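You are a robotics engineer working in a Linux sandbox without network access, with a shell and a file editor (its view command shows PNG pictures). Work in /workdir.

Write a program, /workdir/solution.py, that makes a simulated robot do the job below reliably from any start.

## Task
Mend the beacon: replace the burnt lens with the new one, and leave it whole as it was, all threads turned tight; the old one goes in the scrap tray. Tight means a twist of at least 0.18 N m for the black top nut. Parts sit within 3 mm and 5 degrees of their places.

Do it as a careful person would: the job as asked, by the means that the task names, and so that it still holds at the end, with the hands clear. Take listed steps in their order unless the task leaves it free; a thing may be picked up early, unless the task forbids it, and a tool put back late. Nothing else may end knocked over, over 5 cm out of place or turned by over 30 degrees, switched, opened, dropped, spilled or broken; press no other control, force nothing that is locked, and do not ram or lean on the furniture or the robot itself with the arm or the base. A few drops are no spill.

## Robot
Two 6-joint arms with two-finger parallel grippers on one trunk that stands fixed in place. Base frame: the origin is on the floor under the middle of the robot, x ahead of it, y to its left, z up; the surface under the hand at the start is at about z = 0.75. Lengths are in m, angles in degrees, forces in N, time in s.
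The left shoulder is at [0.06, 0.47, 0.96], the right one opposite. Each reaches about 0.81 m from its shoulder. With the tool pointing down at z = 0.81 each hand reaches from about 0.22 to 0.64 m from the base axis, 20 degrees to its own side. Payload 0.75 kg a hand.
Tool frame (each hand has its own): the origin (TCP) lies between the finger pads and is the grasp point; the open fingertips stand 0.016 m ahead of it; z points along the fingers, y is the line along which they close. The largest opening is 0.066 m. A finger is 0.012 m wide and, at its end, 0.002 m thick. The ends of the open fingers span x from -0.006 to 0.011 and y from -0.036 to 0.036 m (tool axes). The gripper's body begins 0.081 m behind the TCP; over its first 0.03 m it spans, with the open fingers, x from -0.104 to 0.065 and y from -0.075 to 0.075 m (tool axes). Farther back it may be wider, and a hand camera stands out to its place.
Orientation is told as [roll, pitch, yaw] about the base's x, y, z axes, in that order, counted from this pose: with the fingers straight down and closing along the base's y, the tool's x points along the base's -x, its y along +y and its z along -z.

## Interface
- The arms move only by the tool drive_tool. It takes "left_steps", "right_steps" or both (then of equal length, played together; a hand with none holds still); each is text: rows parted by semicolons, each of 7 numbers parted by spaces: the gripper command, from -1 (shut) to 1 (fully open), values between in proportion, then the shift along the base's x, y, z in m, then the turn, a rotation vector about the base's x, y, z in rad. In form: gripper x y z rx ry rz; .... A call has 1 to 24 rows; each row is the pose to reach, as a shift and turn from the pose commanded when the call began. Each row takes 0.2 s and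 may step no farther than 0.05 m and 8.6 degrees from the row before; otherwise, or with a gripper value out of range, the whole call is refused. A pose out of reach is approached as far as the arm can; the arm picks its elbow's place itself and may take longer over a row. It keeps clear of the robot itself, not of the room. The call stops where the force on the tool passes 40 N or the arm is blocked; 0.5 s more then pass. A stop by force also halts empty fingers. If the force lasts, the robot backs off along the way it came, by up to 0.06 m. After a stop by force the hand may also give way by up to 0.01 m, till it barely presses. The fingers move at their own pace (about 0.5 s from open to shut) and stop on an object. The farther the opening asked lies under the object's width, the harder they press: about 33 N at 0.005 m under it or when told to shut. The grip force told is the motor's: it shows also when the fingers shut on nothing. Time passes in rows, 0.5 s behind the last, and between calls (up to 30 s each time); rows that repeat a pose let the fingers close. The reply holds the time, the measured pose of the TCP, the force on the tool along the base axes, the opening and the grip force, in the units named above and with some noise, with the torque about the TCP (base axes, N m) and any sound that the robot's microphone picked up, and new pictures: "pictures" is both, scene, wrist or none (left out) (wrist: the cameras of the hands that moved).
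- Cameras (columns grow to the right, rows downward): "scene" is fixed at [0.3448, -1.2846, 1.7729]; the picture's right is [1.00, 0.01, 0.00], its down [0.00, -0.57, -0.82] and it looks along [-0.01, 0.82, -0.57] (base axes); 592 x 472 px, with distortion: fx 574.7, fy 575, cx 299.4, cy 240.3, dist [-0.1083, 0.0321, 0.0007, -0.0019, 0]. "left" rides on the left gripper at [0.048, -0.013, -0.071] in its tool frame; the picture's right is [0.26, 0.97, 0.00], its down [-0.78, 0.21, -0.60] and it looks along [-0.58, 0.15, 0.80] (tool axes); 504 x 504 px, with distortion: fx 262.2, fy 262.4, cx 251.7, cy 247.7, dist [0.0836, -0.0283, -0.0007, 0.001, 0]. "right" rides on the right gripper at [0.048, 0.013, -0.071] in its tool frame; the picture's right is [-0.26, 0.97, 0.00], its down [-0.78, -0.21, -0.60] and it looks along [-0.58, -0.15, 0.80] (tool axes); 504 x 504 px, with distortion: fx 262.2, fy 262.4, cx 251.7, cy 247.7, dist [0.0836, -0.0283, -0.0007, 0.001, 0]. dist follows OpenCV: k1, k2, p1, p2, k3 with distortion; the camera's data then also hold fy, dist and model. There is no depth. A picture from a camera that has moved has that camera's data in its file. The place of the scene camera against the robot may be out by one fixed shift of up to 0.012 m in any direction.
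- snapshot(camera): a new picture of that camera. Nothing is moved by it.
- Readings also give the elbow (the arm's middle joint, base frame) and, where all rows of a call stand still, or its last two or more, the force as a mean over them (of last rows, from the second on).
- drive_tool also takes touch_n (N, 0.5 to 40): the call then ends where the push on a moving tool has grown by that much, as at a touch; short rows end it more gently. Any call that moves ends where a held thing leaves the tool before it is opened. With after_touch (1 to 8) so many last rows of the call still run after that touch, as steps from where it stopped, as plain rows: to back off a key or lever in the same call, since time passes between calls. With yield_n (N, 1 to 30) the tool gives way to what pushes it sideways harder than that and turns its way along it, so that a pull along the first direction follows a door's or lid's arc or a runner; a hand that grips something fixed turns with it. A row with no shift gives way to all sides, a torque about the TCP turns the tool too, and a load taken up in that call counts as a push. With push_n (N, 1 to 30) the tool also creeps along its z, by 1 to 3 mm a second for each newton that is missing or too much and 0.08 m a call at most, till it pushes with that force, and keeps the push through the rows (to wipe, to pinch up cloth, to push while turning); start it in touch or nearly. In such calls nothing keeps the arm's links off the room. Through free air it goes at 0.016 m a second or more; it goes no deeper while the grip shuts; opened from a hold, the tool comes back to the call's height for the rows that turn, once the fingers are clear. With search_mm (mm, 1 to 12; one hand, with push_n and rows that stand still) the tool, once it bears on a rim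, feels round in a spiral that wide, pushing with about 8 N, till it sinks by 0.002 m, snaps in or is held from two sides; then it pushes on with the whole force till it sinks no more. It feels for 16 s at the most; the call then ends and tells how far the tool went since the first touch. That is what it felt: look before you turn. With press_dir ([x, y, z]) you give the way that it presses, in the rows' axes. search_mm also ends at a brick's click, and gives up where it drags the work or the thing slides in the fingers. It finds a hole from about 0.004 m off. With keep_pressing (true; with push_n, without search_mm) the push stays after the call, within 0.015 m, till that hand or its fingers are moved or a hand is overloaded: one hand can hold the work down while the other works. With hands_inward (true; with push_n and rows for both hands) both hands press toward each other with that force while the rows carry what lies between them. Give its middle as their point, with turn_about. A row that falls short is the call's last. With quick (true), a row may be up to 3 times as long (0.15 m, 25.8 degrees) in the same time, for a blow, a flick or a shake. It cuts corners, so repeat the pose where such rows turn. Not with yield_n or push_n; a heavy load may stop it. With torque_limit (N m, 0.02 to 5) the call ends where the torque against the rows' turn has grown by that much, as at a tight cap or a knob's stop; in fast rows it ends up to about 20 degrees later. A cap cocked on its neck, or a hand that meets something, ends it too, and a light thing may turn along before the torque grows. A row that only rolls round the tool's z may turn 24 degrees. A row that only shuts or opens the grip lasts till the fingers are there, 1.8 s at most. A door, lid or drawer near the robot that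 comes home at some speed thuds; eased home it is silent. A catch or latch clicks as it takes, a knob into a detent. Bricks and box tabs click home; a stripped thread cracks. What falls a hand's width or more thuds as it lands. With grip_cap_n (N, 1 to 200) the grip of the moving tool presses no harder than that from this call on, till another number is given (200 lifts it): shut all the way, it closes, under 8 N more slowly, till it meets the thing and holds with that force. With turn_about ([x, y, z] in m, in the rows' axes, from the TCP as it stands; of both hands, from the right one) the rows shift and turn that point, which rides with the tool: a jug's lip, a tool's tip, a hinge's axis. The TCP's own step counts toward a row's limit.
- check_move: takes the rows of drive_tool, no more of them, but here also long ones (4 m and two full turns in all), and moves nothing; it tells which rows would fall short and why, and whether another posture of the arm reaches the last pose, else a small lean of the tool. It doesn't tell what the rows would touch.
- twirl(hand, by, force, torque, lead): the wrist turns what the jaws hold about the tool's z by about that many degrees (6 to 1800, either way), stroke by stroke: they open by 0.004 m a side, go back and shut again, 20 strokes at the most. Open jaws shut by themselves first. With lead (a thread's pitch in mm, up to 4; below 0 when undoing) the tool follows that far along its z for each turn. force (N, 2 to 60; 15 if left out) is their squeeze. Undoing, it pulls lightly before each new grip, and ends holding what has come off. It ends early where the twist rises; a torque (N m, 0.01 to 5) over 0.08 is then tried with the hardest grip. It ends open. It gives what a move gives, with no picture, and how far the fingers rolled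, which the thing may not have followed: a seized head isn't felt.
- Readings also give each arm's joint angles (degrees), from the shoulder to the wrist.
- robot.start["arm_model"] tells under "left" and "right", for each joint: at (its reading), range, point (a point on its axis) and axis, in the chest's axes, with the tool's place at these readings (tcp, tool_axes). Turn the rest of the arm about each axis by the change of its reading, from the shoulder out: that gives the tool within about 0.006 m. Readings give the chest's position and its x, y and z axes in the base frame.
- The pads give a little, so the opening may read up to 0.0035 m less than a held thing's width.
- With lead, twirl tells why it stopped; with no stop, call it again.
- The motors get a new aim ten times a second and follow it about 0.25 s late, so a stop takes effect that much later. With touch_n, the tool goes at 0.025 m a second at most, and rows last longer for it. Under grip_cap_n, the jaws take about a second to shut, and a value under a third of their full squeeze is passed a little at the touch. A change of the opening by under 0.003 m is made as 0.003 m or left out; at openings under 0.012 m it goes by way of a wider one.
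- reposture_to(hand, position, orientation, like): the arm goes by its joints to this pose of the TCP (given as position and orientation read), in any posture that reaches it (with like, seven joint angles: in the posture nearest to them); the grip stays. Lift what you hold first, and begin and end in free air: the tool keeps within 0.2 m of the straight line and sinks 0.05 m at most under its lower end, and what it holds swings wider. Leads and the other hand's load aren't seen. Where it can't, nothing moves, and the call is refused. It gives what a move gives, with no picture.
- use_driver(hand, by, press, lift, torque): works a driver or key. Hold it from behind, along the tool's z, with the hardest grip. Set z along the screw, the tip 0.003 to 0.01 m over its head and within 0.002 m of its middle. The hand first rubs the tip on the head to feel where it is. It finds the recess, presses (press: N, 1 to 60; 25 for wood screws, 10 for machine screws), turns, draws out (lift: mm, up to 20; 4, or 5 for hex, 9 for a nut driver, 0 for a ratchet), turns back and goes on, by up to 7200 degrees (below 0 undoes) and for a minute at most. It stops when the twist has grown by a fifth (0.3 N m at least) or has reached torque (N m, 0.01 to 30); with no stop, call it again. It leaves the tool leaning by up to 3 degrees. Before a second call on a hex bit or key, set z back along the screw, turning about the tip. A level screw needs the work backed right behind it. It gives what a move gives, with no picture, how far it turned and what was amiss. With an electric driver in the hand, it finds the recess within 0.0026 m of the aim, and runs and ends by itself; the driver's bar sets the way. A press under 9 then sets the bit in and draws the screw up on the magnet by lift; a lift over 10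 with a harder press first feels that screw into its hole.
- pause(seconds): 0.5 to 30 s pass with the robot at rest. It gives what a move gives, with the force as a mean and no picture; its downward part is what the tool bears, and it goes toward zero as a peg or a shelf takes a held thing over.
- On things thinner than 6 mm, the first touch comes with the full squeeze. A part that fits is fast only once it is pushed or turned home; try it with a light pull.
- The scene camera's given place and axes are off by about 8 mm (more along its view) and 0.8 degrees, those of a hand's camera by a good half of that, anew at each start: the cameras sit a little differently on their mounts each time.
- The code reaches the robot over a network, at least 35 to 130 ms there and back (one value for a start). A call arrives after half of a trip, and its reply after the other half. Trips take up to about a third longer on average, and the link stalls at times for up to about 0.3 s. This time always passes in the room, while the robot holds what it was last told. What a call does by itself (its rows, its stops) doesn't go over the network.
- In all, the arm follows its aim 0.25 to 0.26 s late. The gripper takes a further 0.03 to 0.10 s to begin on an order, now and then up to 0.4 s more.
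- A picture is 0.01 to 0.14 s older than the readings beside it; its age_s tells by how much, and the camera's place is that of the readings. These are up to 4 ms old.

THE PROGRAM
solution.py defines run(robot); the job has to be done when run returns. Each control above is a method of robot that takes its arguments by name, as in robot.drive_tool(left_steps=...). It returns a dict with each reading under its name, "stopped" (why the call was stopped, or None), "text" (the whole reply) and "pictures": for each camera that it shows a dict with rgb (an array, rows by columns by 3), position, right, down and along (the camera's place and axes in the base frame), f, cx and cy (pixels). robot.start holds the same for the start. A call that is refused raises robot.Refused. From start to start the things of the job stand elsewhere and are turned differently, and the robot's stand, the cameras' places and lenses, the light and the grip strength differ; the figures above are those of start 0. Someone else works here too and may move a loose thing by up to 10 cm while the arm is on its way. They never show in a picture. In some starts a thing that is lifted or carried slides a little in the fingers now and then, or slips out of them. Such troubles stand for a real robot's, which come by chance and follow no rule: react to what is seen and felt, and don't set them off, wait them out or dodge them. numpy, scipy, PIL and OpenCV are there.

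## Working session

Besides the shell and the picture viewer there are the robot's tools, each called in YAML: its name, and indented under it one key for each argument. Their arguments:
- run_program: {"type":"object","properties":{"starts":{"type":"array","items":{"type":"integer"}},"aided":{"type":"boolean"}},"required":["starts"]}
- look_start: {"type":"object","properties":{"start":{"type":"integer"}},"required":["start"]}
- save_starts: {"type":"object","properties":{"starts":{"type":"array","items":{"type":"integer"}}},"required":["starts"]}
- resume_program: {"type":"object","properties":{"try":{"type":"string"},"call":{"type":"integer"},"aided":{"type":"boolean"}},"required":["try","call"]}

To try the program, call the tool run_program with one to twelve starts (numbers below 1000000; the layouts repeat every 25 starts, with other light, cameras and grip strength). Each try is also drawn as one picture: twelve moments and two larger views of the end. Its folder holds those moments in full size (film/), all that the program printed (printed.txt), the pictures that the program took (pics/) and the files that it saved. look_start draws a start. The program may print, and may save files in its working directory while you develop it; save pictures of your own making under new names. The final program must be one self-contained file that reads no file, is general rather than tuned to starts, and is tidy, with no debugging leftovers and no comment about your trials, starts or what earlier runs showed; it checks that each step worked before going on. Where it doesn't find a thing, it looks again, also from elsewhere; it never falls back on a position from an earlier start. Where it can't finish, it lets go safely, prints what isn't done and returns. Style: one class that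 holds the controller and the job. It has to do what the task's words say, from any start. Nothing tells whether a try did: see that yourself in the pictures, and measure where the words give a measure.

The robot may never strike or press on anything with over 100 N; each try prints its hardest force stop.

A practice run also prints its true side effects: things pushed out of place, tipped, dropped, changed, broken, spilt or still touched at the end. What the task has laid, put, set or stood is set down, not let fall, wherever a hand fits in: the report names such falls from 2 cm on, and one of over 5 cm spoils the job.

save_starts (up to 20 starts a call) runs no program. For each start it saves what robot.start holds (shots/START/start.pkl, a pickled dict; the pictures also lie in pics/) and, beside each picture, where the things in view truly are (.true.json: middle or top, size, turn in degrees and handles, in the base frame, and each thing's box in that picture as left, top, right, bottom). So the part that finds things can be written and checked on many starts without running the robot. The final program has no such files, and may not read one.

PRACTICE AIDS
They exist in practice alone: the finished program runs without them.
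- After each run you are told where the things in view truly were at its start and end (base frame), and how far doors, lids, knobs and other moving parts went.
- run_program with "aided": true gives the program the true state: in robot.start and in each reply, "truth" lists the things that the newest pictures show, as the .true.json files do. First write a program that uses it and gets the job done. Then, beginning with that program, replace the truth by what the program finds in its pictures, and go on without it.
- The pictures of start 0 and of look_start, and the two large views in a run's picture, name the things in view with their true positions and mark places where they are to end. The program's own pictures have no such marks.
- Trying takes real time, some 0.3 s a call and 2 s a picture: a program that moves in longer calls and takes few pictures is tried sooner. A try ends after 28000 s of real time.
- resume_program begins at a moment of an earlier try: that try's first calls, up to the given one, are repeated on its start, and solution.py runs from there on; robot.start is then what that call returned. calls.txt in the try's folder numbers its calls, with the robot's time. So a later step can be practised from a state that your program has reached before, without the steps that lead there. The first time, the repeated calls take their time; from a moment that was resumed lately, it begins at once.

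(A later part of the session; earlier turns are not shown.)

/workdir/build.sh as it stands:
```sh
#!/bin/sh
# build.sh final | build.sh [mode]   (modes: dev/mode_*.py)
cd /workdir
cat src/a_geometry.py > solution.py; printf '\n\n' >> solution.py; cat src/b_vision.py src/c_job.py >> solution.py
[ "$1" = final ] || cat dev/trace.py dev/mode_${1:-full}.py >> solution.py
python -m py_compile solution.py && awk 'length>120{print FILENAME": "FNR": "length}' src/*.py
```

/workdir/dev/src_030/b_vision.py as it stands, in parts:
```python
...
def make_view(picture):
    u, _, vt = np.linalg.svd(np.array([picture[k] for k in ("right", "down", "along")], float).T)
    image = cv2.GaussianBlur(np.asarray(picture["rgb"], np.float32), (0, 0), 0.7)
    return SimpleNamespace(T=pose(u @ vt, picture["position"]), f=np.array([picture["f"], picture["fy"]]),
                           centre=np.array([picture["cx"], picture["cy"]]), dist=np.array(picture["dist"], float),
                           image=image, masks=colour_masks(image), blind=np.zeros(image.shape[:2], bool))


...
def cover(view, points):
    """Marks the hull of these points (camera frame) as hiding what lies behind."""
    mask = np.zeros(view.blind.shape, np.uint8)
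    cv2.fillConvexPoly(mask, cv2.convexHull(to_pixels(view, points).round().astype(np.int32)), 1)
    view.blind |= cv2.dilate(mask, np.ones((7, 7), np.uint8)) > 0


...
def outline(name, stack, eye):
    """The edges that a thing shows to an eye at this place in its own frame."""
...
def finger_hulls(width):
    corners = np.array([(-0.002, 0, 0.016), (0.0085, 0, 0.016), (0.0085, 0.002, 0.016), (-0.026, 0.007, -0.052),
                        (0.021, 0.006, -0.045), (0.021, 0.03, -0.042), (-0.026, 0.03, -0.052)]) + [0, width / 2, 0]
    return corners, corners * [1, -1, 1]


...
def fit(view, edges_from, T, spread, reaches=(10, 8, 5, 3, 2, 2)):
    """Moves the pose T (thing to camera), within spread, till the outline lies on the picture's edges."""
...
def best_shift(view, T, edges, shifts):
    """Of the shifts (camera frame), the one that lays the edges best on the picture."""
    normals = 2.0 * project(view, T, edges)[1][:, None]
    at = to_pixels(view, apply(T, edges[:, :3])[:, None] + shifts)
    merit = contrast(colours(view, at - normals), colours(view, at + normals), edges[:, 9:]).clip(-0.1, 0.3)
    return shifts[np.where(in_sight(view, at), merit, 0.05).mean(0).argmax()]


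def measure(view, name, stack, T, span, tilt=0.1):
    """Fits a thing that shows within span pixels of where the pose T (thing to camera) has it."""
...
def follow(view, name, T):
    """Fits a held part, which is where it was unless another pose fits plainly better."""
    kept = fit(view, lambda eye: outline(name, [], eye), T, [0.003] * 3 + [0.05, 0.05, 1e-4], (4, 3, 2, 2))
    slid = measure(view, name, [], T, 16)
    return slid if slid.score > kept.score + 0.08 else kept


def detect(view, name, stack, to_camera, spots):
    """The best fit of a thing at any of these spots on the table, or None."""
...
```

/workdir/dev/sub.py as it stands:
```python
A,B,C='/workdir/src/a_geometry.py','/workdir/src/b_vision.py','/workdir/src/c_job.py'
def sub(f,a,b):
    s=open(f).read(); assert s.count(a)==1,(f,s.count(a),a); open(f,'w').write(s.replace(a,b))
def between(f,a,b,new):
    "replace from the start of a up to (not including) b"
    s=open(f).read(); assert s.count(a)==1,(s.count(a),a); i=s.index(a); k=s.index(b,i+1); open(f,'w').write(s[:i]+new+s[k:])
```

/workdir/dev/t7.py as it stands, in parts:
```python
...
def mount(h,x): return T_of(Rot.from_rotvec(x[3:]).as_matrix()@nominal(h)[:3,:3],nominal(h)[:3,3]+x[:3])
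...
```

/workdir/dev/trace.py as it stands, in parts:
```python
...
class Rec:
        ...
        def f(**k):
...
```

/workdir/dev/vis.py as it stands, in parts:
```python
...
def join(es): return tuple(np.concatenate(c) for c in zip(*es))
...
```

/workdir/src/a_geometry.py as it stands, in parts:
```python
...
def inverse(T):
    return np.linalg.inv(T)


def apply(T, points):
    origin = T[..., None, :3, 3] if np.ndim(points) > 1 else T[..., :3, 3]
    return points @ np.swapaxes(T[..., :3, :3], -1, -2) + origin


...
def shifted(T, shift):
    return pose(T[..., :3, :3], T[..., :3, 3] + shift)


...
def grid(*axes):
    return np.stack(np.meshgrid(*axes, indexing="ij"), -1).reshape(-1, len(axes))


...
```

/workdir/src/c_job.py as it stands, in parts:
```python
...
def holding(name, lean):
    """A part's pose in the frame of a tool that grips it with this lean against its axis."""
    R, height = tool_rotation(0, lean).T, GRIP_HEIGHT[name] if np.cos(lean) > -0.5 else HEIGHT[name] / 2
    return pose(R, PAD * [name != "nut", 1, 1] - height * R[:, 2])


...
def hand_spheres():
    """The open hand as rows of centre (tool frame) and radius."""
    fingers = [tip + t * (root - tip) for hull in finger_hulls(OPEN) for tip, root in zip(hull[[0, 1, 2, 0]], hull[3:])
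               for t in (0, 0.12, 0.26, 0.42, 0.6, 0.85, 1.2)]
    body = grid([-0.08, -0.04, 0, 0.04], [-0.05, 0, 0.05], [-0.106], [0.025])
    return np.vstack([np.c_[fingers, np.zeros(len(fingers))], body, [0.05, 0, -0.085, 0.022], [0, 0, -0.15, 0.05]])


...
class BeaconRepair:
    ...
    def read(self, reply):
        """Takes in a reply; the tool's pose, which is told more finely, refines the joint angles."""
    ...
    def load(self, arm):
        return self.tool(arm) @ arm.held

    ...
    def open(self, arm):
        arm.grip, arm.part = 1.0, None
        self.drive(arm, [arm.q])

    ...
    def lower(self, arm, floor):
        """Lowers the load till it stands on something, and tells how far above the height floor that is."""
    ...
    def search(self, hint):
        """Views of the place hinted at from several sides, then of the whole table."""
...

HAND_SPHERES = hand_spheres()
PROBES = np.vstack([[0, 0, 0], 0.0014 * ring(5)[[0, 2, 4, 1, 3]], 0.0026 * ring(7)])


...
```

```bash
cd /workdir && echo == 3; grep "!!!\|ends ->\|shift(\|shows(\|heard\|stopped" runs/035_start3/dev.txt | cut -c1-230 | head -70
```

```text
== 3
  30    70  survey ends -> None new? [338.1 198.8 766.0] true [343.0 194.0 766.0] tray? [ 402.0 -219.6  764.0] true [ 405.0 -218.0  764.0]
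  34    85  find ends -> None new [338.2 195.3 763.8] true [343.0 194.0 766.0] tray? [ 402.0 -219.6  764.0] true [ 405.0 -218.0  764.0]
  39    94  find ends -> None new [338.2 195.3 763.8] true [343.0 194.0 766.0] tray [ 401.7 -217.6  764.0] true [ 405.0 -218.0  764.0]
 124   217  shift(nut, to_tray=False, park=True)
 138   241    !!! pick RuntimeError('the fingers missed the nut') 
 153   275   study_nut ends -> None axis None true {'name': 'black top nut', 'centre': [0.376, 0.051, 0.917], 'size': [0.028, 0.028, 0.022], 'yaw': -165.0, 'tilt': 0, 'foot_top_z': [0.906, 0.928]}
 159   297       > {} heard: thud
 164   307   study_nut ends -> None axis None true {'name': 'black top nut', 'centre': [0.372, 0.02, 0.777], 'size': [0.028, 0.028, 0.022], 'yaw': 149.0, 'tilt': 90, 'foot_top_z': [0.76, 0.794]}
 175   342   study_nut ends -> None axis None true {'name': 'black top nut', 'centre': [0.372, 0.02, 0.777], 'size': [0.028, 0.028, 0.022], 'yaw': 149.0, 'tilt': 90, 'foot_top_z': [0.76, 0.794]}
 185   373   study_nut ends -> None axis None true {'name': 'black top nut', 'centre': [0.372, 0.02, 0.777], 'size': [0.028, 0.028, 0.022], 'yaw': 149.0, 'tilt': 90, 'foot_top_z': [0.76, 0.794]}
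 197   414   study_nut ends -> None axis None true {'name': 'black top nut', 'centre': [0.372, 0.02, 0.777], 'size': [0.028, 0.028, 0.022], 'yaw': 149.0, 'tilt': 90, 'foot_top_z': [0.76, 0.794]}
 208   450   study_nut ends -> None axis None true {'name': 'black top nut', 'centre': [0.372, 0.02, 0.777], 'size': [0.028, 0.028, 0.022], 'yaw': 149.0, 'tilt': 90, 'foot_top_z': [0.76, 0.794]}
 224   494   study_nut ends -> None axis None true {'name': 'black top nut', 'centre': [0.372, 0.02, 0.777], 'size': [0.028, 0.028, 0.022], 'yaw': 149.0, 'tilt': 90, 'foot_top_z': [0.76, 0.794]}
 234   526   study_nut ends -> None axis None true {'name': 'black top nut', 'centre': [0.372, 0.02, 0.777], 'size': [0.028, 0.028, 0.022], 'yaw': 149.0, 'tilt': 90, 'foot_top_z': [0.76, 0.794]}
 245   560   study_nut ends -> None axis None true {'name': 'black top nut', 'centre': [0.372, 0.02, 0.777], 'size': [0.028, 0.028, 0.022], 'yaw': 149.0, 'tilt': 90, 'foot_top_z': [0.76, 0.794]}
 256   592   study_nut ends -> None axis None true {'name': 'black top nut', 'centre': [0.372, 0.02, 0.777], 'size': [0.028, 0.028, 0.022], 'yaw': 149.0, 'tilt': 90, 'foot_top_z': [0.76, 0.794]}
 265   618   study_nut ends -> None axis None true {'name': 'black top nut', 'centre': [0.372, 0.02, 0.777], 'size': [0.028, 0.028, 0.022], 'yaw': 149.0, 'tilt': 90, 'foot_top_z': [0.76, 0.794]}
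 276   663    !!! travel RuntimeError('the hand met something on its way') 
 291   697   study_nut ends -> None axis None true {'name': 'black top nut', 'centre': [0.372, 0.02, 0.777], 'size': [0.028, 0.028, 0.022], 'yaw': 149.0, 'tilt': 90, 'foot_top_z': [0.76, 0.794]}
 302   735   study_nut ends -> None axis None true {'name': 'black top nut', 'centre': [0.372, 0.02, 0.777], 'size': [0.028, 0.028, 0.022], 'yaw': 149.0, 'tilt': 90, 'foot_top_z': [0.76, 0.794]}
 313   774   study_nut ends -> None axis None true {'name': 'black top nut', 'centre': [0.372, 0.02, 0.777], 'size': [0.028, 0.028, 0.022], 'yaw': 149.0, 'tilt': 90, 'foot_top_z': [0.76, 0.794]}
 324   810   study_nut ends -> None axis None true {'name': 'black top nut', 'centre': [0.372, 0.02, 0.777], 'size': [0.028, 0.028, 0.022], 'yaw': 149.0, 'tilt': 90, 'foot_top_z': [0.76, 0.794]}
 335   845   study_nut ends -> None axis None true {'name': 'black top nut', 'centre': [0.372, 0.02, 0.777], 'size': [0.028, 0.028, 0.022], 'yaw': 149.0, 'tilt': 90, 'foot_top_z': [0.76, 0.794]}
 345   874   study_nut ends -> None axis None true {'name': 'black top nut', 'centre': [0.372, 0.02, 0.777], 'size': [0.028, 0.028, 0.022], 'yaw': 149.0, 'tilt': 90, 'foot_top_z': [0.76, 0.794]}
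 357   910   study_nut ends -> None axis None true {'name': 'black top nut', 'centre': [0.372, 0.02, 0.777], 'size': [0.028, 0.028, 0.022], 'yaw': 149.0, 'tilt': 90, 'foot_top_z': [0.76, 0.794]}
 367   947   study_nut ends -> None axis None true {'name': 'black top nut', 'centre': [0.372, 0.02, 0.777], 'size': [0.028, 0.028, 0.022], 'yaw': 149.0, 'tilt': 90, 'foot_top_z': [0.76, 0.794]}
 377   979   study_nut ends -> None axis None true {'name': 'black top nut', 'centre': [0.372, 0.02, 0.777], 'size': [0.028, 0.028, 0.022], 'yaw': 149.0, 'tilt': 90, 'foot_top_z': [0.76, 0.794]}
 388  1014   study_nut ends -> None axis None true {'name': 'black top nut', 'centre': [0.372, 0.02, 0.777], 'size': [0.028, 0.028, 0.022], 'yaw': 149.0, 'tilt': 90, 'foot_top_z': [0.76, 0.794]}
 399  1047   study_nut ends -> None axis None true {'name': 'black top nut', 'centre': [0.372, 0.02, 0.777], 'size': [0.028, 0.028, 0.022], 'yaw': 149.0, 'tilt': 90, 'foot_top_z': [0.76, 0.794]}
 411  1083   study_nut ends -> None axis None true {'name': 'black top nut', 'centre': [0.372, 0.02, 0.777], 'size': [0.028, 0.028, 0.022], 'yaw': 149.0, 'tilt': 90, 'foot_top_z': [0.76, 0.794]}
 411  1083   !!! find RuntimeError("the nut isn't to be seen") 
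 424  1112   study_nut ends -> None axis None true {'name': 'black top nut', 'centre': [0.372, 0.02, 0.777], 'size': [0.028, 0.028, 0.022], 'yaw': 149.0, 'tilt': 90, 'foot_top_z': [0.76, 0.794]}
 435  1150   study_nut ends -> None axis None true {'name': 'black top nut', 'centre': [0.372, 0.02, 0.777], 'size': [0.028, 0.028, 0.022], 'yaw': 149.0, 'tilt': 90, 'foot_top_z': [0.76, 0.794]}
 445  1184   study_nut ends -> None axis None true {'name': 'black top nut', 'centre': [0.372, 0.02, 0.777], 'size': [0.028, 0.028, 0.022], 'yaw': 149.0, 'tilt': 90, 'foot_top_z': [0.76, 0.794]}
 455  1215   study_nut ends -> None axis None true {'name': 'black top nut', 'centre': [0.372, 0.02, 0.777], 'size': [0.028, 0.028, 0.022], 'yaw': 149.0, 'tilt': 90, 'foot_top_z': [0.76, 0.794]}
 466  1250   study_nut ends -> None axis None true {'name': 'black top nut', 'centre': [0.372, 0.02, 0.777], 'size': [0.028, 0.028, 0.022], 'yaw': 149.0, 'tilt': 90, 'foot_top_z': [0.76, 0.794]}
 476  1279   study_nut ends -> None axis None true {'name': 'black top nut', 'centre': [0.372, 0.02, 0.777], 'size': [0.028, 0.028, 0.022], 'yaw': 149.0, 'tilt': 90, 'foot_top_z': [0.76, 0.794]}
 488  1322   study_nut ends -> None axis None true {'name': 'black top nut', 'centre': [0.372, 0.02, 0.777], 'size': [0.028, 0.028, 0.022], 'yaw': 149.0, 'tilt': 90, 'foot_top_z': [0.76, 0.794]}
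 499  1358   study_nut ends -> None axis None true {'name': 'black top nut', 'centre': [0.372, 0.02, 0.777], 'size': [0.028, 0.028, 0.022], 'yaw': 149.0, 'tilt': 90, 'foot_top_z': [0.76, 0.794]}
 509  1394   study_nut ends -> None axis None true {'name': 'black top nut', 'centre': [0.372, 0.02, 0.777], 'size': [0.028, 0.028, 0.022], 'yaw': 149.0, 'tilt': 90, 'foot_top_z': [0.76, 0.794]}
 519  1425   study_nut ends -> None axis None true {'name': 'black top nut', 'centre': [0.372, 0.02, 0.777], 'size': [0.028, 0.028, 0.022], 'yaw': 149.0, 'tilt': 90, 'foot_top_z': [0.76, 0.794]}
 530  1460   study_nut ends -> None axis None true {'name': 'black top nut', 'centre': [0.372, 0.02, 0.777], 'size': [0.028, 0.028, 0.022], 'yaw': 149.0, 'tilt': 90, 'foot_top_z': [0.76, 0.794]}
 541  1492   study_nut ends -> None axis None true {'name': 'black top nut', 'centre': [0.372, 0.02, 0.777], 'size': [0.028, 0.028, 0.022], 'yaw': 149.0, 'tilt': 90, 'foot_top_z': [0.76, 0.794]}
 554  1534   study_nut ends -> None axis None true {'name': 'black top nut', 'centre': [0.372, 0.02, 0.777], 'size': [0.028, 0.028, 0.022], 'yaw': 149.0, 'tilt': 90, 'foot_top_z': [0.76, 0.794]}
 554  1534   !!! find RuntimeError("the nut isn't to be seen") 
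 570  1571   study_nut ends -> None axis None true {'name': 'black top nut', 'centre': [0.372, 0.02, 0.777], 'size': [0.028, 0.028, 0.022], 'yaw': 149.0, 'tilt': 90, 'foot_top_z': [0.76, 0.794]}
 584  1621   study_nut ends -> None axis None true {'name': 'black top nut', 'centre': [0.372, 0.02, 0.777], 'size': [0.028, 0.028, 0.022], 'yaw': 149.0, 'tilt': 90, 'foot_top_z': [0.76, 0.794]}
 593  1650   study_nut ends -> None axis None true {'name': 'black top nut', 'centre': [0.372, 0.02, 0.777], 'size': [0.028, 0.028, 0.022], 'yaw': 149.0, 'tilt': 90, 'foot_top_z': [0.76, 0.794]}
 603  1682   study_nut ends -> [373  31 775] h-120 l90 axis [-50.0 -86.6   0.0] true {'name': 'black top nut', 'centre': [0.372, 0.02, 0.777], 'size': [0.028, 0.028, 0.022], 'yaw': 149.0, 'tilt': 90, 'foot_top_z': [0.76, 0.794]}
 603  1682  find ends -> None new [338.2 195.3 763.8] true [343.0 194.0 766.0] tray [ 401.7 -217.6  764.0] true [ 405.0 -218.0  764.0] nut [367.1  21.6 775.3] true [372.0  20.0 777.0]
 603  1682  shift(sounder, to_tray=False, park=True)
 614  1705    shows(pic614, [470 150 750] h-0 l0, 0.0340, 0) -> True 
 617  1710       > {'touch_n': 4} stopped in row 6 (left hand): the force on the tool changed by as much as was asked; the commanded pose now lies on the row's line, as far along as the tool got
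 618  1710    rise(left, -0.0133, 0.0030, touch_n=4) -> stopped in row 6 (left hand): the force on the tool changed by as much as was asked; the commanded pose now lies on the row's line, as far along as the tool got tcp-B [113.4 
 622  1714   set_down ends -> None new [338.2 195.3 763.8] true [343.0 194.0 766.0] tray [ 401.7 -217.6  764.0] true [ 405.0 -218.0  764.0] nut [367.1  21.6 775.3] true [372.0  20.0 777.0] sounder [469.3 151.1 761.0] true [475.0 1
 622  1714  shift(red, to_tray=False, park=True)
 633  1736    shows(pic633, [310 270 750] h-0 l0, 0.0340, 0) -> True 
 635  1739       > {'touch_n': 10} stopped in row 5 (left hand): the force on the tool changed by as much as was asked; the commanded pose now lies on the row's line, as far along as the tool got
 637  1741       > {'touch_n': 4} stopped in row 4 (left hand): the force on the tool changed by as much as was asked; the commanded pose now lies on the row's line, as far along as the tool got
 638  1742    rise(left, -0.0263, 0.0030, touch_n=4) -> stopped in row 4 (left hand): the force on the tool changed by as much as was asked; the commanded pose now lies on the row's line, as far along as the tool got tcp-B [-46.8 
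 639  1744       > {'touch_n': 4} stopped in row 4 (left hand): the force on the tool changed by as much as was asked; the commanded pose now lies on the row's line, as far along as the tool got
 640  1744    rise(left, -0.0262, 0.0030, touch_n=4) -> stopped in row 4 (left hand): the force on the tool changed by as much as was asked; the commanded pose now lies on the row's line, as far along as the tool got tcp-B [-46.8 
 641  1746       > {'touch_n': 8} stopped in row 4 (left hand): the force on the tool changed by as much as was asked; the commanded pose now lies on the row's line, as far along as the tool got
 642  1746    rise(left, -0.0262, 0.0030, touch_n=8) -> stopped in row 4 (left hand): the force on the tool changed by as much as was asked; the commanded pose now lies on the row's line, as far along as the tool got tcp-B [-46.5 
 643  1748       > {'touch_n': 8} stopped in row 4 (left hand): the force on the tool changed by as much as was asked; the commanded pose now lies on the row's line, as far along as the tool got
 644  1749    rise(left, -0.0262, 0.0030, touch_n=8) -> stopped in row 4 (left hand): the force on the tool changed by as much as was asked; the commanded pose now lies on the row's line, as far along as the tool got tcp-B [-46.1 
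 645  1750       > {'touch_n': 14} stopped in row 5 (left hand): the force on the tool changed by as much as was asked; the commanded pose now lies on the row's line, as far along as the tool got
 646  1751    rise(left, -0.0262, 0.0030, touch_n=14) -> stopped in row 5 (left hand): the force on the tool changed by as much as was asked; the commanded pose now lies on the row's line, as far along as the tool got tcp-B [-45.6
 646  1751    !!! set_down RuntimeError("the place for the red lens isn't as it was") 
 652  1759    shows(pic652, [430 250 750] h-0 l0, 0.0340, 0) -> True 
```

View /workdir/runs/035_start3/film.png

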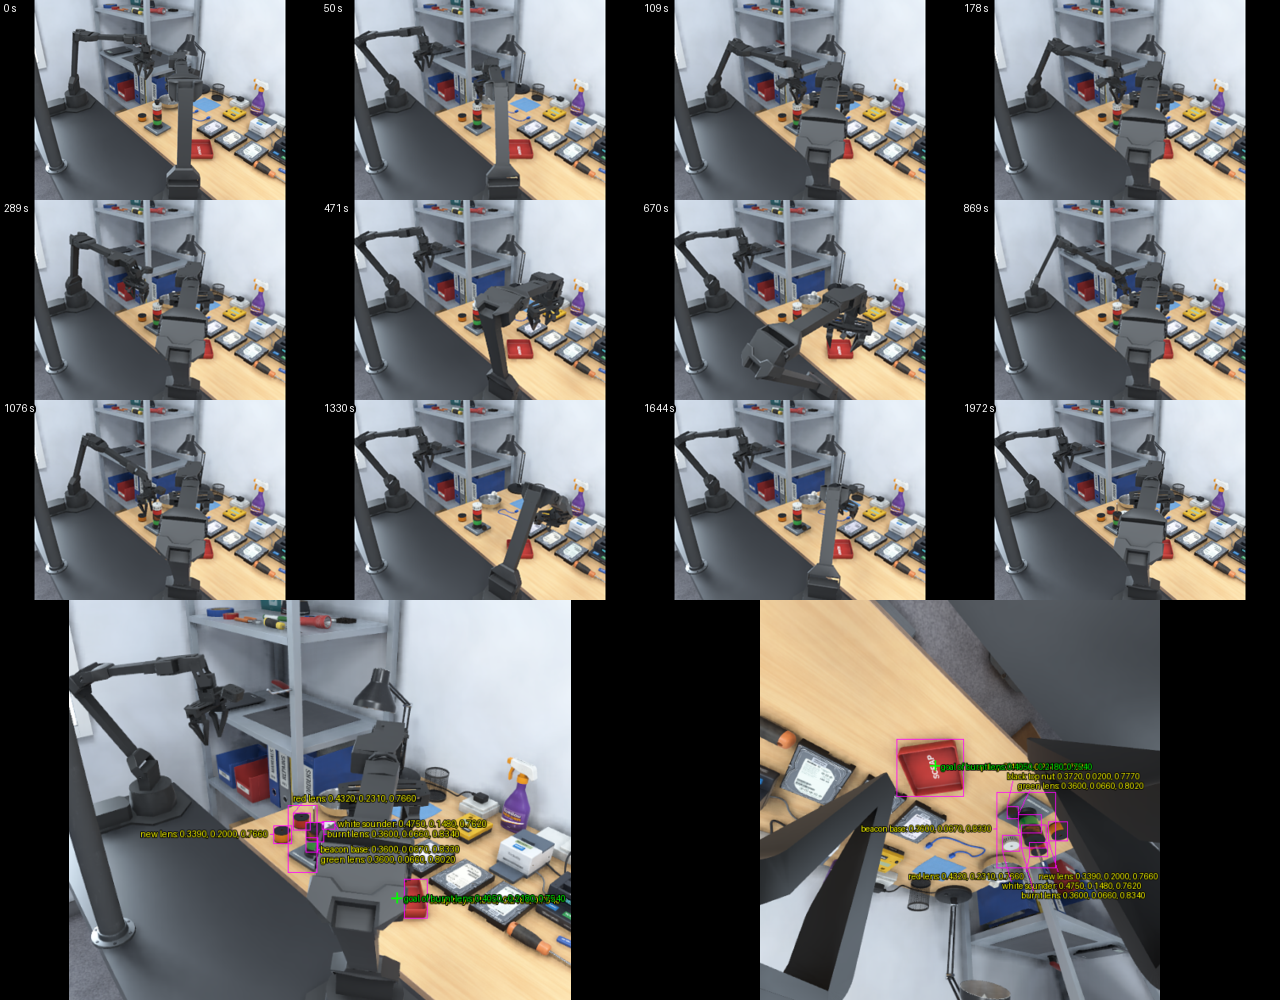

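```bash
cd /workdir && awk '$1>=622 && $1<=720' runs/035_start3/dev.txt | grep -v "   > \|rise(left, -0.02" | cut -c1-210 | head -70; python3 - <<'E'
import pickle
C=pickle.load(open('/workdir/runs/035_start3/calls.pkl','rb'))
for i in range(626,660):
    for t in C[i][2].get('truth',[]):
        if t['name']=='red lens' and (C[i][0]=='snapshot' or i in (636,645)): print(i+1,C[i][0],t['centre'],t['tilt'],C[i][2].get('left_position'),C[i][2].get('left_width'))
E
```

```text
 622  1714    . pic 622 sounder score 0.98 share 1.00 like 0.98 moved [ 0.9  0.8 -0.4  0.5 -0.4  0.2]
 622  1714   set_down ends -> None new [338.2 195.3 763.8] true [343.0 194.0 766.0] tray [ 401.7 -217.6  764.0] true [ 405.0 -218.0  764.0] nut [367.1  21.6 775.3] true [372.0  20.0 777.0] sounder [469.3 151.1 
 622  1714  shift(red, to_tray=False, park=True)
 622  1714   pick(left, red, [356  68 850] h-0 l0, [358  67 879] h-23 l0)
 622  1714    face_beacon(left, [358  67 879] h-23 l0)
 623  1719     travel(left, [356  68 975] h-23 l0) -> None miss [-0.6 -1.7 -2.8 -0.1  0.1  0.2]
 624  1719     . pic 624 beacon score 0.93 share 1.00 like 0.60 moved [ 0.1 -0.3 -0.6  0.0  0.3  0.1]
 624  1719     learn(pic624, ) -> True B [357.0  67.8 749.8] yaw 5.8 true [360.0  67.0 750.0] -84.0 tilt 0
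 625  1720    travel(left, [359  67 934] h-23 l0) -> None miss [-0.2  0.0 -1.0  0.1  0.1 -0.3]
 626  1724    reach(left, [359  67 879] h-23 l0, 0.0080, touch_n=15) -> None miss [-0.4 -0.0  1.0 -0.1 -0.2  0.0]
 626  1724    aim(left, [2.0 0.0 9.0], [357.0  67.8 869.8]) -> None tcp-B [  2.3  -0.8 128.0] w 66.0 Fz 1.2 M 0.05
 627  1726    shut(left, red, 25) -> True tcp-B [  0.9  -0.0 125.9] w 49.0 Fz 4.1 M 0.06
 628  1727    rise(left, 0.0150, 0.0060) -> None tcp-B [  1.3  -0.1 138.1] w 49.0 Fz -1.9 M 0.02 foot-B [  0.3   0.1 112.2] tilt [ 0.2 -0.4]
 629  1730    rise(left, 0.0758, 0.0100) -> None tcp-B [  1.8  -0.3 215.2] w 48.8 Fz -2.1 M 0.00 foot-B [  0.9  -0.3 189.3] tilt [ 0.0 -0.1]
 630  1730    . pic 630 red score 0.35 share 0.84 like 0.79 moved [-4.1  1.4 -5.9 -0.8  0.9  0.3]
 630  1730   set_down(left, [], [], 0)
 632  1736    travel(left, [311 269 831] h-68 l0) -> None miss [ 0.5  0.6  1.2 -0.0  0.0 -0.2]
 633  1736    . pic 633 red score 0.28 share 0.79 like 0.10 moved [-5.7  2.2  4.1  2.1  0.5  0.2]
 633  1736    shows(pic633, [310 270 750] h-0 l0, 0.0340, 0) -> True 
 646  1751    lower(left, 0.7500) -> 0.0199 tcp-B [-45.6 201.7  46.1] w 49.0 Fz 1.0 M 0.01 foot-B [-46.1 202.3  20.1] tilt [-0.4  0.1]
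 646  1751    !!! set_down RuntimeError("the place for the red lens isn't as it was") 
 646  1751  recover()
 648  1753  put_aside(left)
 649  1754   rise(left, 0.0350, 0.0100) -> None tcp-B [-45.0 201.6  79.8] w 48.8 Fz -3.0 M -0.05 foot-B [-45.4 202.2  53.9] tilt [-0.4  0.0]
 650  1754   . pic 650 red score 0.33 share 0.83 like 0.30 moved [-5.1  1.5 -1.5 -1.4 -1.8 -0.2]
 650  1754   set_down(left, [], [], 0)
 651  1759    travel(left, [431 250 831] h-23 l0) -> None miss [ 0.5 -0.4  0.8 -0.1 -0.0 -0.1]
 652  1759    . pic 652 red score 0.28 share 0.81 like 0.66 moved [-5.8  1.6  0.1  1.0  0.5 -0.0]
 652  1759    shows(pic652, [430 250 750] h-0 l0, 0.0340, 0) -> True 
 665  1774    lower(left, 0.7500) -> 0.0189 tcp-B [ 77.7 178.8  45.0] w 48.8 Fz -0.4 M 0.00 foot-B [ 77.2 178.3  19.1] tilt [-1.0  1.0]
 665  1774    !!! set_down RuntimeError("the place for the red lens isn't as it was") 
 665  1774  recover()
 667  1776  put_aside(left)
 668  1778   rise(left, 0.0360, 0.0100) -> None tcp-B [ 77.2 179.5  80.0] w 48.8 Fz -2.5 M -0.03 foot-B [ 76.7 179.1  54.1] tilt [-0.9  0.8]
 669  1778   . pic 669 red score 0.37 share 0.79 like 0.72 moved [-5.5  2.7 -0.5  2.2 -1.6 -0.3]
 669  1778   set_down(left, [], [], 0)
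 670  1782    travel(left, [391 309 831] h-68 l0) -> None miss [ 0.4 -1.2 -0.4 -0.4  0.1 -0.2]
 671  1782    . pic 671 red score 0.30 share 0.82 like 0.72 moved [-5.6  1.1 -2.5 -0.5 -0.2  0.5]
 671  1782    shows(pic671, [390 310 750] h-0 l0, 0.0340, 0) -> True 
 684  1797    lower(left, 0.7500) -> 0.0181 tcp-B [ 38.1 240.5  44.3] w 48.8 Fz -0.6 M 0.04 foot-B [ 37.9 240.9  18.3] tilt [-1.2  0.7]
 684  1797    !!! set_down RuntimeError("the place for the red lens isn't as it was") 
 684  1797  recover()
 686  1798  put_aside(left)
 687  1800   rise(left, 0.0369, 0.0100) -> None tcp-B [ 38.7 240.9  80.5] w 48.8 Fz -3.3 M -0.03 foot-B [ 38.6 241.3  54.6] tilt [-1.1  0.5]
 688  1800   . pic 688 red score 0.25 share 0.84 like 0.72 moved [-5.7  1.2 -1.8 -0.9  0.3  0.0]
 688  1800   set_down(left, [], [], 0)
 689  1804    travel(left, [470 309 831] h-113 l0) -> None miss [-0.6  0.7  0.2  0.0  0.1 -0.1]
 690  1804    . pic 690 red score 0.27 share 0.80 like 0.51 moved [-7.4  0.7  6.8 -2.6 -1.8  1.0]
 690  1804    shows(pic690, [470 310 750] h-0 l0, 0.0340, 0) -> True 
 703  1820    lower(left, 0.7500) -> 0.0165 tcp-B [120.9 239.8  42.6] w 49.0 Fz -0.4 M 0.00 foot-B [121.9 240.5  16.7] tilt [-2.1  0.4]
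 703  1820    !!! set_down RuntimeError("the place for the red lens isn't as it was") 
 703  1820  recover()
 705  1821  put_aside(left)
 706  1823   rise(left, 0.0385, 0.0100) -> None tcp-B [121.5 239.8  79.3] w 49.0 Fz -1.5 M 0.02 foot-B [122.4 240.5  53.4] tilt [-2.0  0.4]
 707  1823   . pic 707 red score 0.28 share 0.86 like 0.72 moved [-5.2  0.3 -2.1 -4.7 -0.8  1.3]
 707  1823   set_down(left, [], [], 0)
 709  1831    travel(left, [290 -51 831] h-90 l0) -> None miss [-0.1 -0.3  1.4 -0.1 -0.0  0.1]
 710  1831    . pic 710 red score 0.38 share 0.83 like 0.20 moved [-5.5  0.7 -0.6 -2.0 -1.1  1.3]
 710  1831    shows(pic710, [290 -50 750] h-0 l0, 0.0340, 0) -> True 
630 snapshot [0.36, 0.068, 0.936] 1 None None
633 snapshot [0.316, 0.27, 0.799] 2 None None
637 drive_tool [0.316, 0.272, 0.766] 0 [0.3151, 0.2619, 0.7955] 0.0488
646 reposture_to [0.317, 0.271, 0.766] 0 [0.3162, 0.2609, 0.7954] 0.049
650 snapshot [0.317, 0.271, 0.799] 0 None None
652 snapshot [0.433, 0.249, 0.801] 0 None None
```

```bash
cd /workdir && sed -n '/    def look(/,/def view_of/p' src/c_job.py; ls runs/035_start3/ov | sort -n | awk -F. '$1>620 && $1<700' | tr '\n' ' '
```

```text
    def look(self, arm):
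        view = make_view(self.robot.snapshot(camera=arm.hand)["pictures"][arm.hand])
        view.arm, view.q = arm, arm.q
        if len(arm.mounts) < 3:
            self.calibrate_camera(arm, view)
        for hull in finger_hulls(arm.width):
            cover(view, apply(inverse(arm.mount), hull))
        if arm.part:
            seen = follow(view, arm.part, inverse(arm.mount) @ arm.held)
            if seen.score > 0.6:
                arm.held = arm.mount @ seen.T
            cover(view, apply(inverse(arm.mount) @ arm.held, hull_of(RADIUS[arm.part], HEIGHT[arm.part])))
        return view

    def calibrate_camera(self, arm, view):
        """Finds how the camera sits on its mount from the outline of the fingers."""
        edges, T = finger_outline(arm.width), inverse(forward(arm, arm.q)) @ view.T
        across, deep = np.arange(-0.012, 0.0121, 0.001), np.arange(-0.021, 0.0211, 0.0015)
        shift = best_shift(view, inverse(T), edges[edges[:, 2] > -0.01], grid(across, across, deep) @ T[:3, :3])
        arm.mounts.append(fit(view, lambda eye: edges, shifted(inverse(T), shift), [0.004] * 3 + [0.005] * 3))
        best = max(arm.mounts, key=lambda mount: mount.score)
        if best.score > 0.7:
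            arm.mount = inverse(best.T)

    def view_of(self, arm, target, swing=0.0, lean=0.25, distance=0.26):
622.jpg 624.jpg 630.jpg 633.jpg 650.jpg 652.jpg 669.jpg 671.jpg 688.jpg 690.jpg 
```

View /workdir/runs/035_start3/ov/633.jpg

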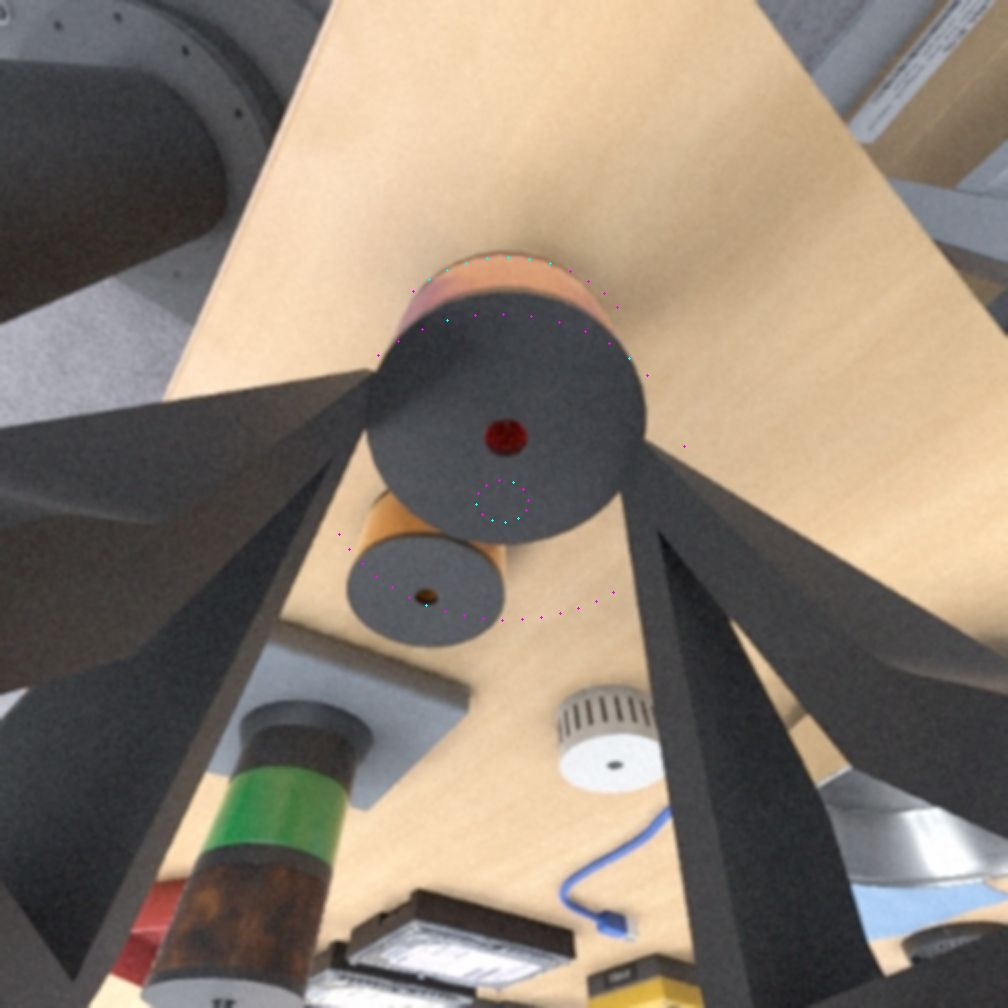

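```bash
cd /workdir && sed -n '/^def best_shift/,$p' src/b_vision.py
```

```text
def best_shift(view, T, edges, shifts):
    """Of the shifts (camera frame), the one that lays the edges best on the picture."""
    normals = 2.0 * project(view, T, edges)[1][:, None]
    at = to_pixels(view, apply(T, edges[:, :3])[:, None] + shifts)
    merit = contrast(colours(view, at - normals), colours(view, at + normals), edges[:, 9:]).clip(-0.1, 0.3)
    return shifts[np.where(in_sight(view, at), merit, 0.05).mean(0).argmax()]


def measure(view, name, stack, T, span, tilt=0.1):
    """Fits a thing that shows within span pixels of where the pose T (thing to camera) has it."""
    edges = outline(name, stack, inverse(T)[:3, 3])
    middle = apply(T, edges[:, :3].mean(0))
    steps = np.arange(-span, span + 1, 2.0) * middle[2] / view.f[0]
    flat = grid(steps, steps, [0])
    seen = middle + best_shift(view, T, edges, np.vstack([(middle + flat) * k - middle for k in (0.93, 1, 1.07)]))
    T = pose(turn(np.cross(unit(middle), unit(seen)))) @ shifted(T, unit(middle) * (length(seen) - length(middle)))
    spread = [0.02] * 3 + [tilt, tilt, 0.15 if name in ("beacon", "tray") else 1e-4]
    return fit(view, lambda eye: outline(name, stack, eye), T, spread, (8, 6, 4, 3, 2, 2))


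def follow(view, name, T):
    """Fits a held part, which is where it was unless another pose fits plainly better."""
    kept = fit(view, lambda eye: outline(name, [], eye), T, [0.003] * 3 + [0.05, 0.05, 1e-4], (4, 3, 2, 2))
    slid = measure(view, name, [], T, 16)
    return slid if slid.score > kept.score + 0.08 else kept


def detect(view, name, stack, to_camera, spots):
    """The best fit of a thing at any of these spots on the table, or None."""
    middle = HEIGHT[name] / 2 * UP
    spots = spots + middle
    pixels = to_pixels(view, apply(to_camera, spots))
    painted = view.masks[[patch[2] for patch in skin(name, stack)]].any(0)
    painted = ndimage.maximum_filter(painted, 31 if name == "beacon" else 5)
    spots = spots[in_sight(view, pixels) & marked(painted, pixels)]
    if not len(spots):
        return None
    poses = np.array([to_camera @ pose(R, spots - R @ middle) for R in attitudes(name)])
    merit, fits = np.array([likeness(view, name, stack, T) for T in poses]), []
    for _ in range(4):
        near = length(spots - spots[merit.max(0).argmax()]) < 0.025
        local = np.where(near, merit, 0)
        for i in np.argsort(-local.max(1))[:6]:
            if local[i].max() > max(0.5, local.max() - 0.25):
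                fits.append(measure(view, name, stack, poses[i, local[i].argmax()], 6, tilt=0.15))
        merit[:, near] = 0
    for found in fits:
        height = apply(inverse(to_camera) @ found.T, middle)[2] - TABLE - middle[2]
        found.merit = found.score * likeness(view, name, stack, found.T[None])[0] * (found.share > 0.6) \
            * (-0.045 < height < 0.07)
    return max((found for found in fits if found.merit > 0.45), key=lambda found: found.merit, default=None)
```

```bash
cd /workdir && python3 - <<'E'
import glob,re,collections
# in-hand fits in the logs: the picture right after a lift, or before a probe / a set-down
n=collections.Counter(); 
for d in sorted(glob.glob('runs/02[4-9]_*')+glob.glob('runs/03[1-5]_*')):
    try: L=open(d+'/dev.txt').read().split('\n')
    except Exception: continue
    part=None; bad=[]
    for l in L:
        m=re.search(r'shut\(\w+, (\w+), 25\) -> True',l)
        if m: part=m.group(1)
        if 'lower(' in l and ' -> ' in l and abs(float(l.split('-> ')[1].split()[0]))<0.008 or 'slipped' in l: part=None
        m=re.search(r'\. pic (\d+) (\w+) score (\S+) share (\S+) like \S+ moved \[(.*)\]',l)
        if m and m.group(2)==part:
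            n[part]+=1; mv=[float(x) for x in re.findall(r'-?\d+\.\d',m.group(5))]
            if float(m.group(3))<0.62 or max(map(abs,mv[:3]))>4: bad.append('%s@%s %s %s'%(part,m.group(1),m.group(3),[round(x) for x in mv[:3]]))
    if bad: print(d[5:],'; '.join(bad[:5]),len(bad))
print(n)
E
sed -n '/^def make_view/,/^def to_pixels/p' src/b_vision.py | head -50; sed -n '/^def fit/,/^def best_shift/p' src/b_vision.py; cat runs/035_start3/pics/633_left.json | head -c 600
```

```text
024_start0 red@358 0.66 [-2, 2, 5]; red@361 0.94 [1, -2, -5]; sounder@408 0.74 [-1, 2, 5]; sounder@412 0.93 [0, -1, -4]; sounder@414 0.56 [0, 0, 2] 9
024_start14 sounder@284 0.55 [2, 0, -4] 1
025_start1 sounder@438 0.60 [0, 0, -1] 1
026_start35 new@395 0.32 [-3, -7, 0]; new@398 0.42 [-2, -7, -6]; new@402 1.00 [1, 1, -18] 3
029_start218 new@273 0.98 [0, 1, -4] 1
033_start263 red@311 0.97 [1, 0, -9] 1
035_start18 nut@157 0.77 [8, -2, -5] 1
035_start21 nut@185 0.86 [4, -4, -4]; new@298 1.00 [0, 0, -6] 2
035_start263 sounder@525 1.00 [0, 0, -6] 1
035_start3 red@630 0.35 [-4, 1, -6]; red@633 0.28 [-6, 2, 4]; red@650 0.33 [-5, 2, -2]; red@652 0.28 [-6, 2, 0]; red@669 0.37 [-6, 3, 0] 19
035_start7 burnt@487 0.98 [1, 1, -6] 1
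Counter({'red': 325, 'sounder': 297, 'nut': 295, 'new': 253, 'burnt': 142})
def make_view(picture):
    u, _, vt = np.linalg.svd(np.array([picture[k] for k in ("right", "down", "along")], float).T)
    image = cv2.GaussianBlur(np.asarray(picture["rgb"], np.float32), (0, 0), 0.7)
    return SimpleNamespace(T=pose(u @ vt, picture["position"]), f=np.array([picture["f"], picture["fy"]]),
                           centre=np.array([picture["cx"], picture["cy"]]), dist=np.array(picture["dist"], float),
                           image=image, masks=colour_masks(image), blind=np.zeros(image.shape[:2], bool))


def colour_masks(image):
    """Which pixels may be of each colour, judged against the table's wood so that the light doesn't matter."""
    r, g, b = np.moveaxis(image, -1, 0)
    warm = (r > 1.3 * b) & (r < 2.6 * b) & (g > 1.1 * b) & (r > 1.05 * g) & (r < 1.7 * g) & (g > 50)
    wood = np.median(image[warm], 0) if warm.mean() > 0.01 else np.array([200, 160, 115])
    r, g, b = np.moveaxis(np.log((image + 6) / (wood + 6)), -1, 0)
    red, yellow, light = r - g, g - b, (r + g + b) / 3
    neutral = (abs(red + 0.24) < 0.15) & (abs(yellow + 0.34) < 0.16)
    sooty = (abs(red + 0.1) < 0.3) & (yellow < 0.2) & (light < -0.85)
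    return np.array([(abs(red) < 0.09) & (abs(yellow) < 0.12) & (light > -0.8),
                     (red < -0.35) & (yellow > -0.05),
                     (red > 0.3) & (yellow < np.where(red > 0.55, 0.3, 0.13)),
                     (red > 0.12) & (red < 0.55) & (yellow > 0.14) & (light > -1.15),
                     (red > 0.1) & (red < np.where(light < -1.2, 0.6, 0.36)) & (yellow < 0.3) & (light < -0.65),
                     neutral & (light > -0.55),
                     neutral & (light > -0.85) & (light < 0.05),
                     sooty | (red < 0) & (yellow < -0.15) & (light < -0.6),
                     sooty | (red < 0) & (red > -0.45) & (yellow < -0.15)])


def to_pixels(view, points):
def fit(view, edges_from, T, spread, reaches=(10, 8, 5, 3, 2, 2)):
    """Moves the pose T (thing to camera), within spread, till the outline lies on the picture's edges."""
    x, prior = np.zeros(6), np.diag(np.asarray(spread, float) ** -2)
    for reach in reaches:
        now = T @ nudge(x)
        edges = edges_from(inverse(now)[:3, 3])
        at, normals = project(view, now, edges)
        seen = in_sight(view, at)
        if seen.sum() < 12:
            return SimpleNamespace(T=T, score=0.0, share=0.0)
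        edges, at, normals = edges[seen], at[seen], normals[seen]
        offset, clear = find_edges(view, at, normals, edges[:, 9], reach)
        found, trust = at + offset[:, None] * normals, np.clip(clear / 0.12, 0, 1) * (clear > 0.03)
        miss, J = jacobian(lambda x: ((to_pixels(view, apply(T @ nudge(x), edges[:, :3])) - found) * normals).sum(1), x)
        step = np.zeros(6)
        for i in range(6):
            weight = 4 * trust / (1 + ((miss + J @ step) / max(0.6, reach * 0.6 ** (i + 1))) ** 2) ** 2
            information = J.T @ (J * weight[:, None])
            step = -np.linalg.solve(information + prior, J.T @ (weight * miss) + prior @ x)
        x = x + step
    good = (abs(miss + J @ step) < 1.2) & (trust > 0.3)
    return SimpleNamespace(T=T @ nudge(x), score=good.mean(), share=seen.mean(), edges=edges, good=good,
                           covariance=np.linalg.inv(information + prior))


def best_shift(view, T, edges, shifts):cat: runs/035_start3/pics/633_left.json: No such file or directory
```

```bash
cd /workdir && ls runs/035_start3/pics | wc -l; ls runs/035_start3/pics | sed 's/_.*//' | sort -un | tr '\n' ' ' | cut -c1-900; echo; ls runs/026_start35/pics | grep "^39\|^40" | tr '\n' ' '; echo; grep -n "new" runs/026_start35/dev.txt | awk '$2>=385 && $2<=404' | cut -c1-170 | head; head -c 700 runs/026_start35/pics/395_*.json; df -h /workdir | tail -1
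```

```text
380
000 001 004 012 016 017 023 025 028 031 035 038 041 044 046 050 052 056 060 070 079 087 098 106 112 123 136 155 167 171 173 176 180 184 190 193 197 201 206 209 212 216 221 225 230 234 239 243 247 251 253 256 260 264 268 272 275 280 284 287 292 296 299 304 306 309 312 317 328 330 332 334 337 341 345 349 353 357 361 365 369 373 378 382 385 389 394 396 400 402 405 408 411 415 419 422 427 430 434 438 441 446 450 453 457 459 461 466 470 472 474 476 479 482 487 491 494 498 501 503 508 512 516 520 523 528 532 534 538 541 546 551 554 558 560 564 568 572 576 579 583 587 590 594 599 602 606 608 612 615 621 623 625 630 632 637 641 646 649 654 656 658 662 666 668 675 677 685 687 693 697 714 716 733 735 752 754 771 775 792 796 813 817 820 842 845 853 856 

390_left.json 390_left.png 392_left.json 392_left.png 400_left.json 400_left.png 402_left.json 402_left.png 
399: 392   760    shut(left, new, 25) -> True tcp-B [-140.7 -157.0   26.7] w 49.0 Fz -0.4 M 0.04
402: 395   764    . pic 395 new score 0.32 share 0.83 like 0.60 moved [-2.6 -6.6 -0.5 -8.5  1.7  0.5]
406: 398   775     . pic 398 new score 0.42 share 0.90 like 0.60 moved [ -2.1  -7.1  -6.5 -13.6   1.9   0.2]
412: 402   780     . pic 402 new score 1.00 share 0.87 like 0.60 moved [  0.7   0.9 -17.9   1.6  -0.1   0.3]
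416: 404   782     !!! aim RuntimeError('the new lens slipped out of the fingers') 
/dev/vda        252G  6.1G   76G   8% /head: cannot open 'runs/026_start35/pics/395_*.json' for reading: No such file or directory
```

```bash
cd /workdir && python3 - <<'E'
exec(open('/workdir/dev/sub.py').read())
between(B,"def follow(","def detect(",'''def follow(view, name, T, slides):
    """Fits a held part, which is where it was unless it fits plainly better nearby or after one of the slides."""
    best = fit(view, lambda eye: outline(name, [], eye), T, [0.003] * 3 + [0.05, 0.05, 1e-4], (4, 3, 2, 2))
    near = measure(view, name, [], T, 16)
    best = near if near.score > best.score + 0.08 else best
    if best.score > 0.75:
        return best
    far = measure(view, name, [], shifted(T, best_shift(view, T, outline(name, [], inverse(T)[:3, 3]), slides)), 6)
    return far if far.score > best.score + 0.15 else best


''')
sub(C,"seen = follow(view, arm.part, inverse(arm.mount) @ arm.held)","seen = follow(view, arm.part, inverse(arm.mount) @ arm.held, SLIDES @ arm.mount[:3, :3])")
sub(C,"HAND_SPHERES = hand_spheres()\n","HAND_SPHERES = hand_spheres()\nSLIDES = grid(np.arange(-0.015, 0.0151, 0.001), [-0.001, 0, 0.001], np.arange(-0.015, 0.0301, 0.001))\n")
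E
./build.sh final; cat > dev/off4.py <<'E'
import sys,glob,json,pickle,re,numpy as np,cv2
sys.path.insert(0,'/workdir'); import solution as S
np.set_printoptions(precision=1,suppress=True,linewidth=200)
def pics(d):
    C=pickle.load(open(d+'/calls.pkl','rb')); sn=[i+1 for i,c in enumerate(C) if c[0]=='snapshot']
    fs=sorted([f for f in glob.glob(d+'/pics/*.json') if not f.split('/')[-1].startswith('000')],key=lambda f:int(f.split('/')[-1].split('_')[0]))
    assert len(fs)==len(sn),(len(fs),len(sn)); return C,dict(zip(sn,fs))
def view(f):
    p=json.load(open(f)); p['rgb']=cv2.imread(f[:-5]+'.png')[...,::-1]; return S.make_view(p)
def cases(d):
    L=open(d+'/dev.txt').read().split('\n'); part=None
    for l in L:
        m=re.search(r'pick\((\w+), (\w+), \[.*?\] h\S+ l(\d+), \[.*?\] h\S+ l(\d+)',l)
        if m: hand,lean,up=m.group(1),int(m.group(4)),int(m.group(3))<8
        m=re.search(r'shut\(\w+, (\w+), 25\) -> True',l)
        if m: part=m.group(1)
        if 'lower(' in l and abs(float(l.split('-> ')[1].split()[0]))<0.008 or 'slipped' in l: part=None
        m=re.search(r'\. pic (\d+) (\w+) score (\S+)',l)
        if m and m.group(2)==part and up and lean in (0,10,20,35): yield int(m.group(1)),hand,part,lean,float(m.group(3))
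if __name__=='__main__':
  for d in sys.argv[1:]:
    C,P=pics(d); J=pickle.load(open(d+'/job.pkl','rb'))
    for n,hand,part,lean,old in cases(d):
        if old>0.6: continue
        arm=[a for a in J['arms'] if a.hand==hand][0]; v=view(P[n]); w=[c[2][hand+'_width'] for c in C[:n] if hand+'_width' in c[2]][-1]
        for h in S.finger_hulls(w): S.cover(v,S.apply(S.inverse(arm.mount),h))
        held=S.holding(part,np.radians(lean)); f=S.follow(v,part,S.inverse(arm.mount)@held,S.SLIDES@arm.mount[:3,:3])
        print(d[-11:],n,part,lean,'old %.2f new %.2f'%(old,f.score),'moved',1e3*((arm.mount@f.T)[:3,3]-held[:3,3]))
E
python3 dev/off4.py runs/035_start3 runs/026_start35 runs/024_start0 runs/024_start14
```

```text
/035_start3 630 red 0 old 0.35 new 1.00 moved [-0.2  0.3 16.9]
/035_start3 633 red 0 old 0.28 new 0.95 moved [-0.7  0.4 17.2]
/035_start3 650 red 0 old 0.33 new 0.95 moved [ 0.6  0.1 16.5]
/035_start3 652 red 0 old 0.28 new 0.97 moved [ 0.6 -0.  16.6]
/035_start3 669 red 0 old 0.37 new 0.98 moved [ 1.2  0.6 16.3]
/035_start3 671 red 0 old 0.30 new 0.97 moved [ 1.2  0.6 16.3]
/035_start3 688 red 0 old 0.25 new 0.95 moved [ 1.4 -0.1 15.1]
/035_start3 690 red 0 old 0.27 new 0.92 moved [ 1.4 -0.3 15. ]
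/035_start3 707 red 0 old 0.28 new 0.88 moved [ 1.6 -1.3 13.4]
/035_start3 710 red 0 old 0.38 new 0.93 moved [ 0.8 -1.  14.1]
/035_start3 727 red 0 old 0.42 new 0.97 moved [ 2.  -0.3 13.5]
/035_start3 731 red 0 old 0.36 new 0.97 moved [ 2.  -0.2 13.5]
/035_start3 748 red 0 old 0.41 new 0.96 moved [ 0.4  0.5 12.8]
/035_start3 752 red 0 old 0.42 new 1.00 moved [ 0.9  0.4 12.4]
/035_start3 755 red 0 old 0.34 new 0.98 moved [ 1.   0.4 12.4]
/035_start3 777 red 0 old 0.39 new 0.98 moved [ 1.3  0.4 12.3]
/035_start3 779 red 0 old 0.42 new 1.00 moved [ 1.3  0.4 12.3]
/035_start3 787 red 0 old 0.44 new 1.00 moved [ 2.7  0.5 12.2]
/035_start3 790 red 0 old 0.26 new 1.00 moved [ 2.5  0.6 12.2]
/024_start0 414 sounder 20 old 0.56 new 0.84 moved [ 0.7 -0.1 -1. ]
024_start14 284 sounder 0 old 0.55 new 0.93 moved [-0.5  0.  -1.1]
```

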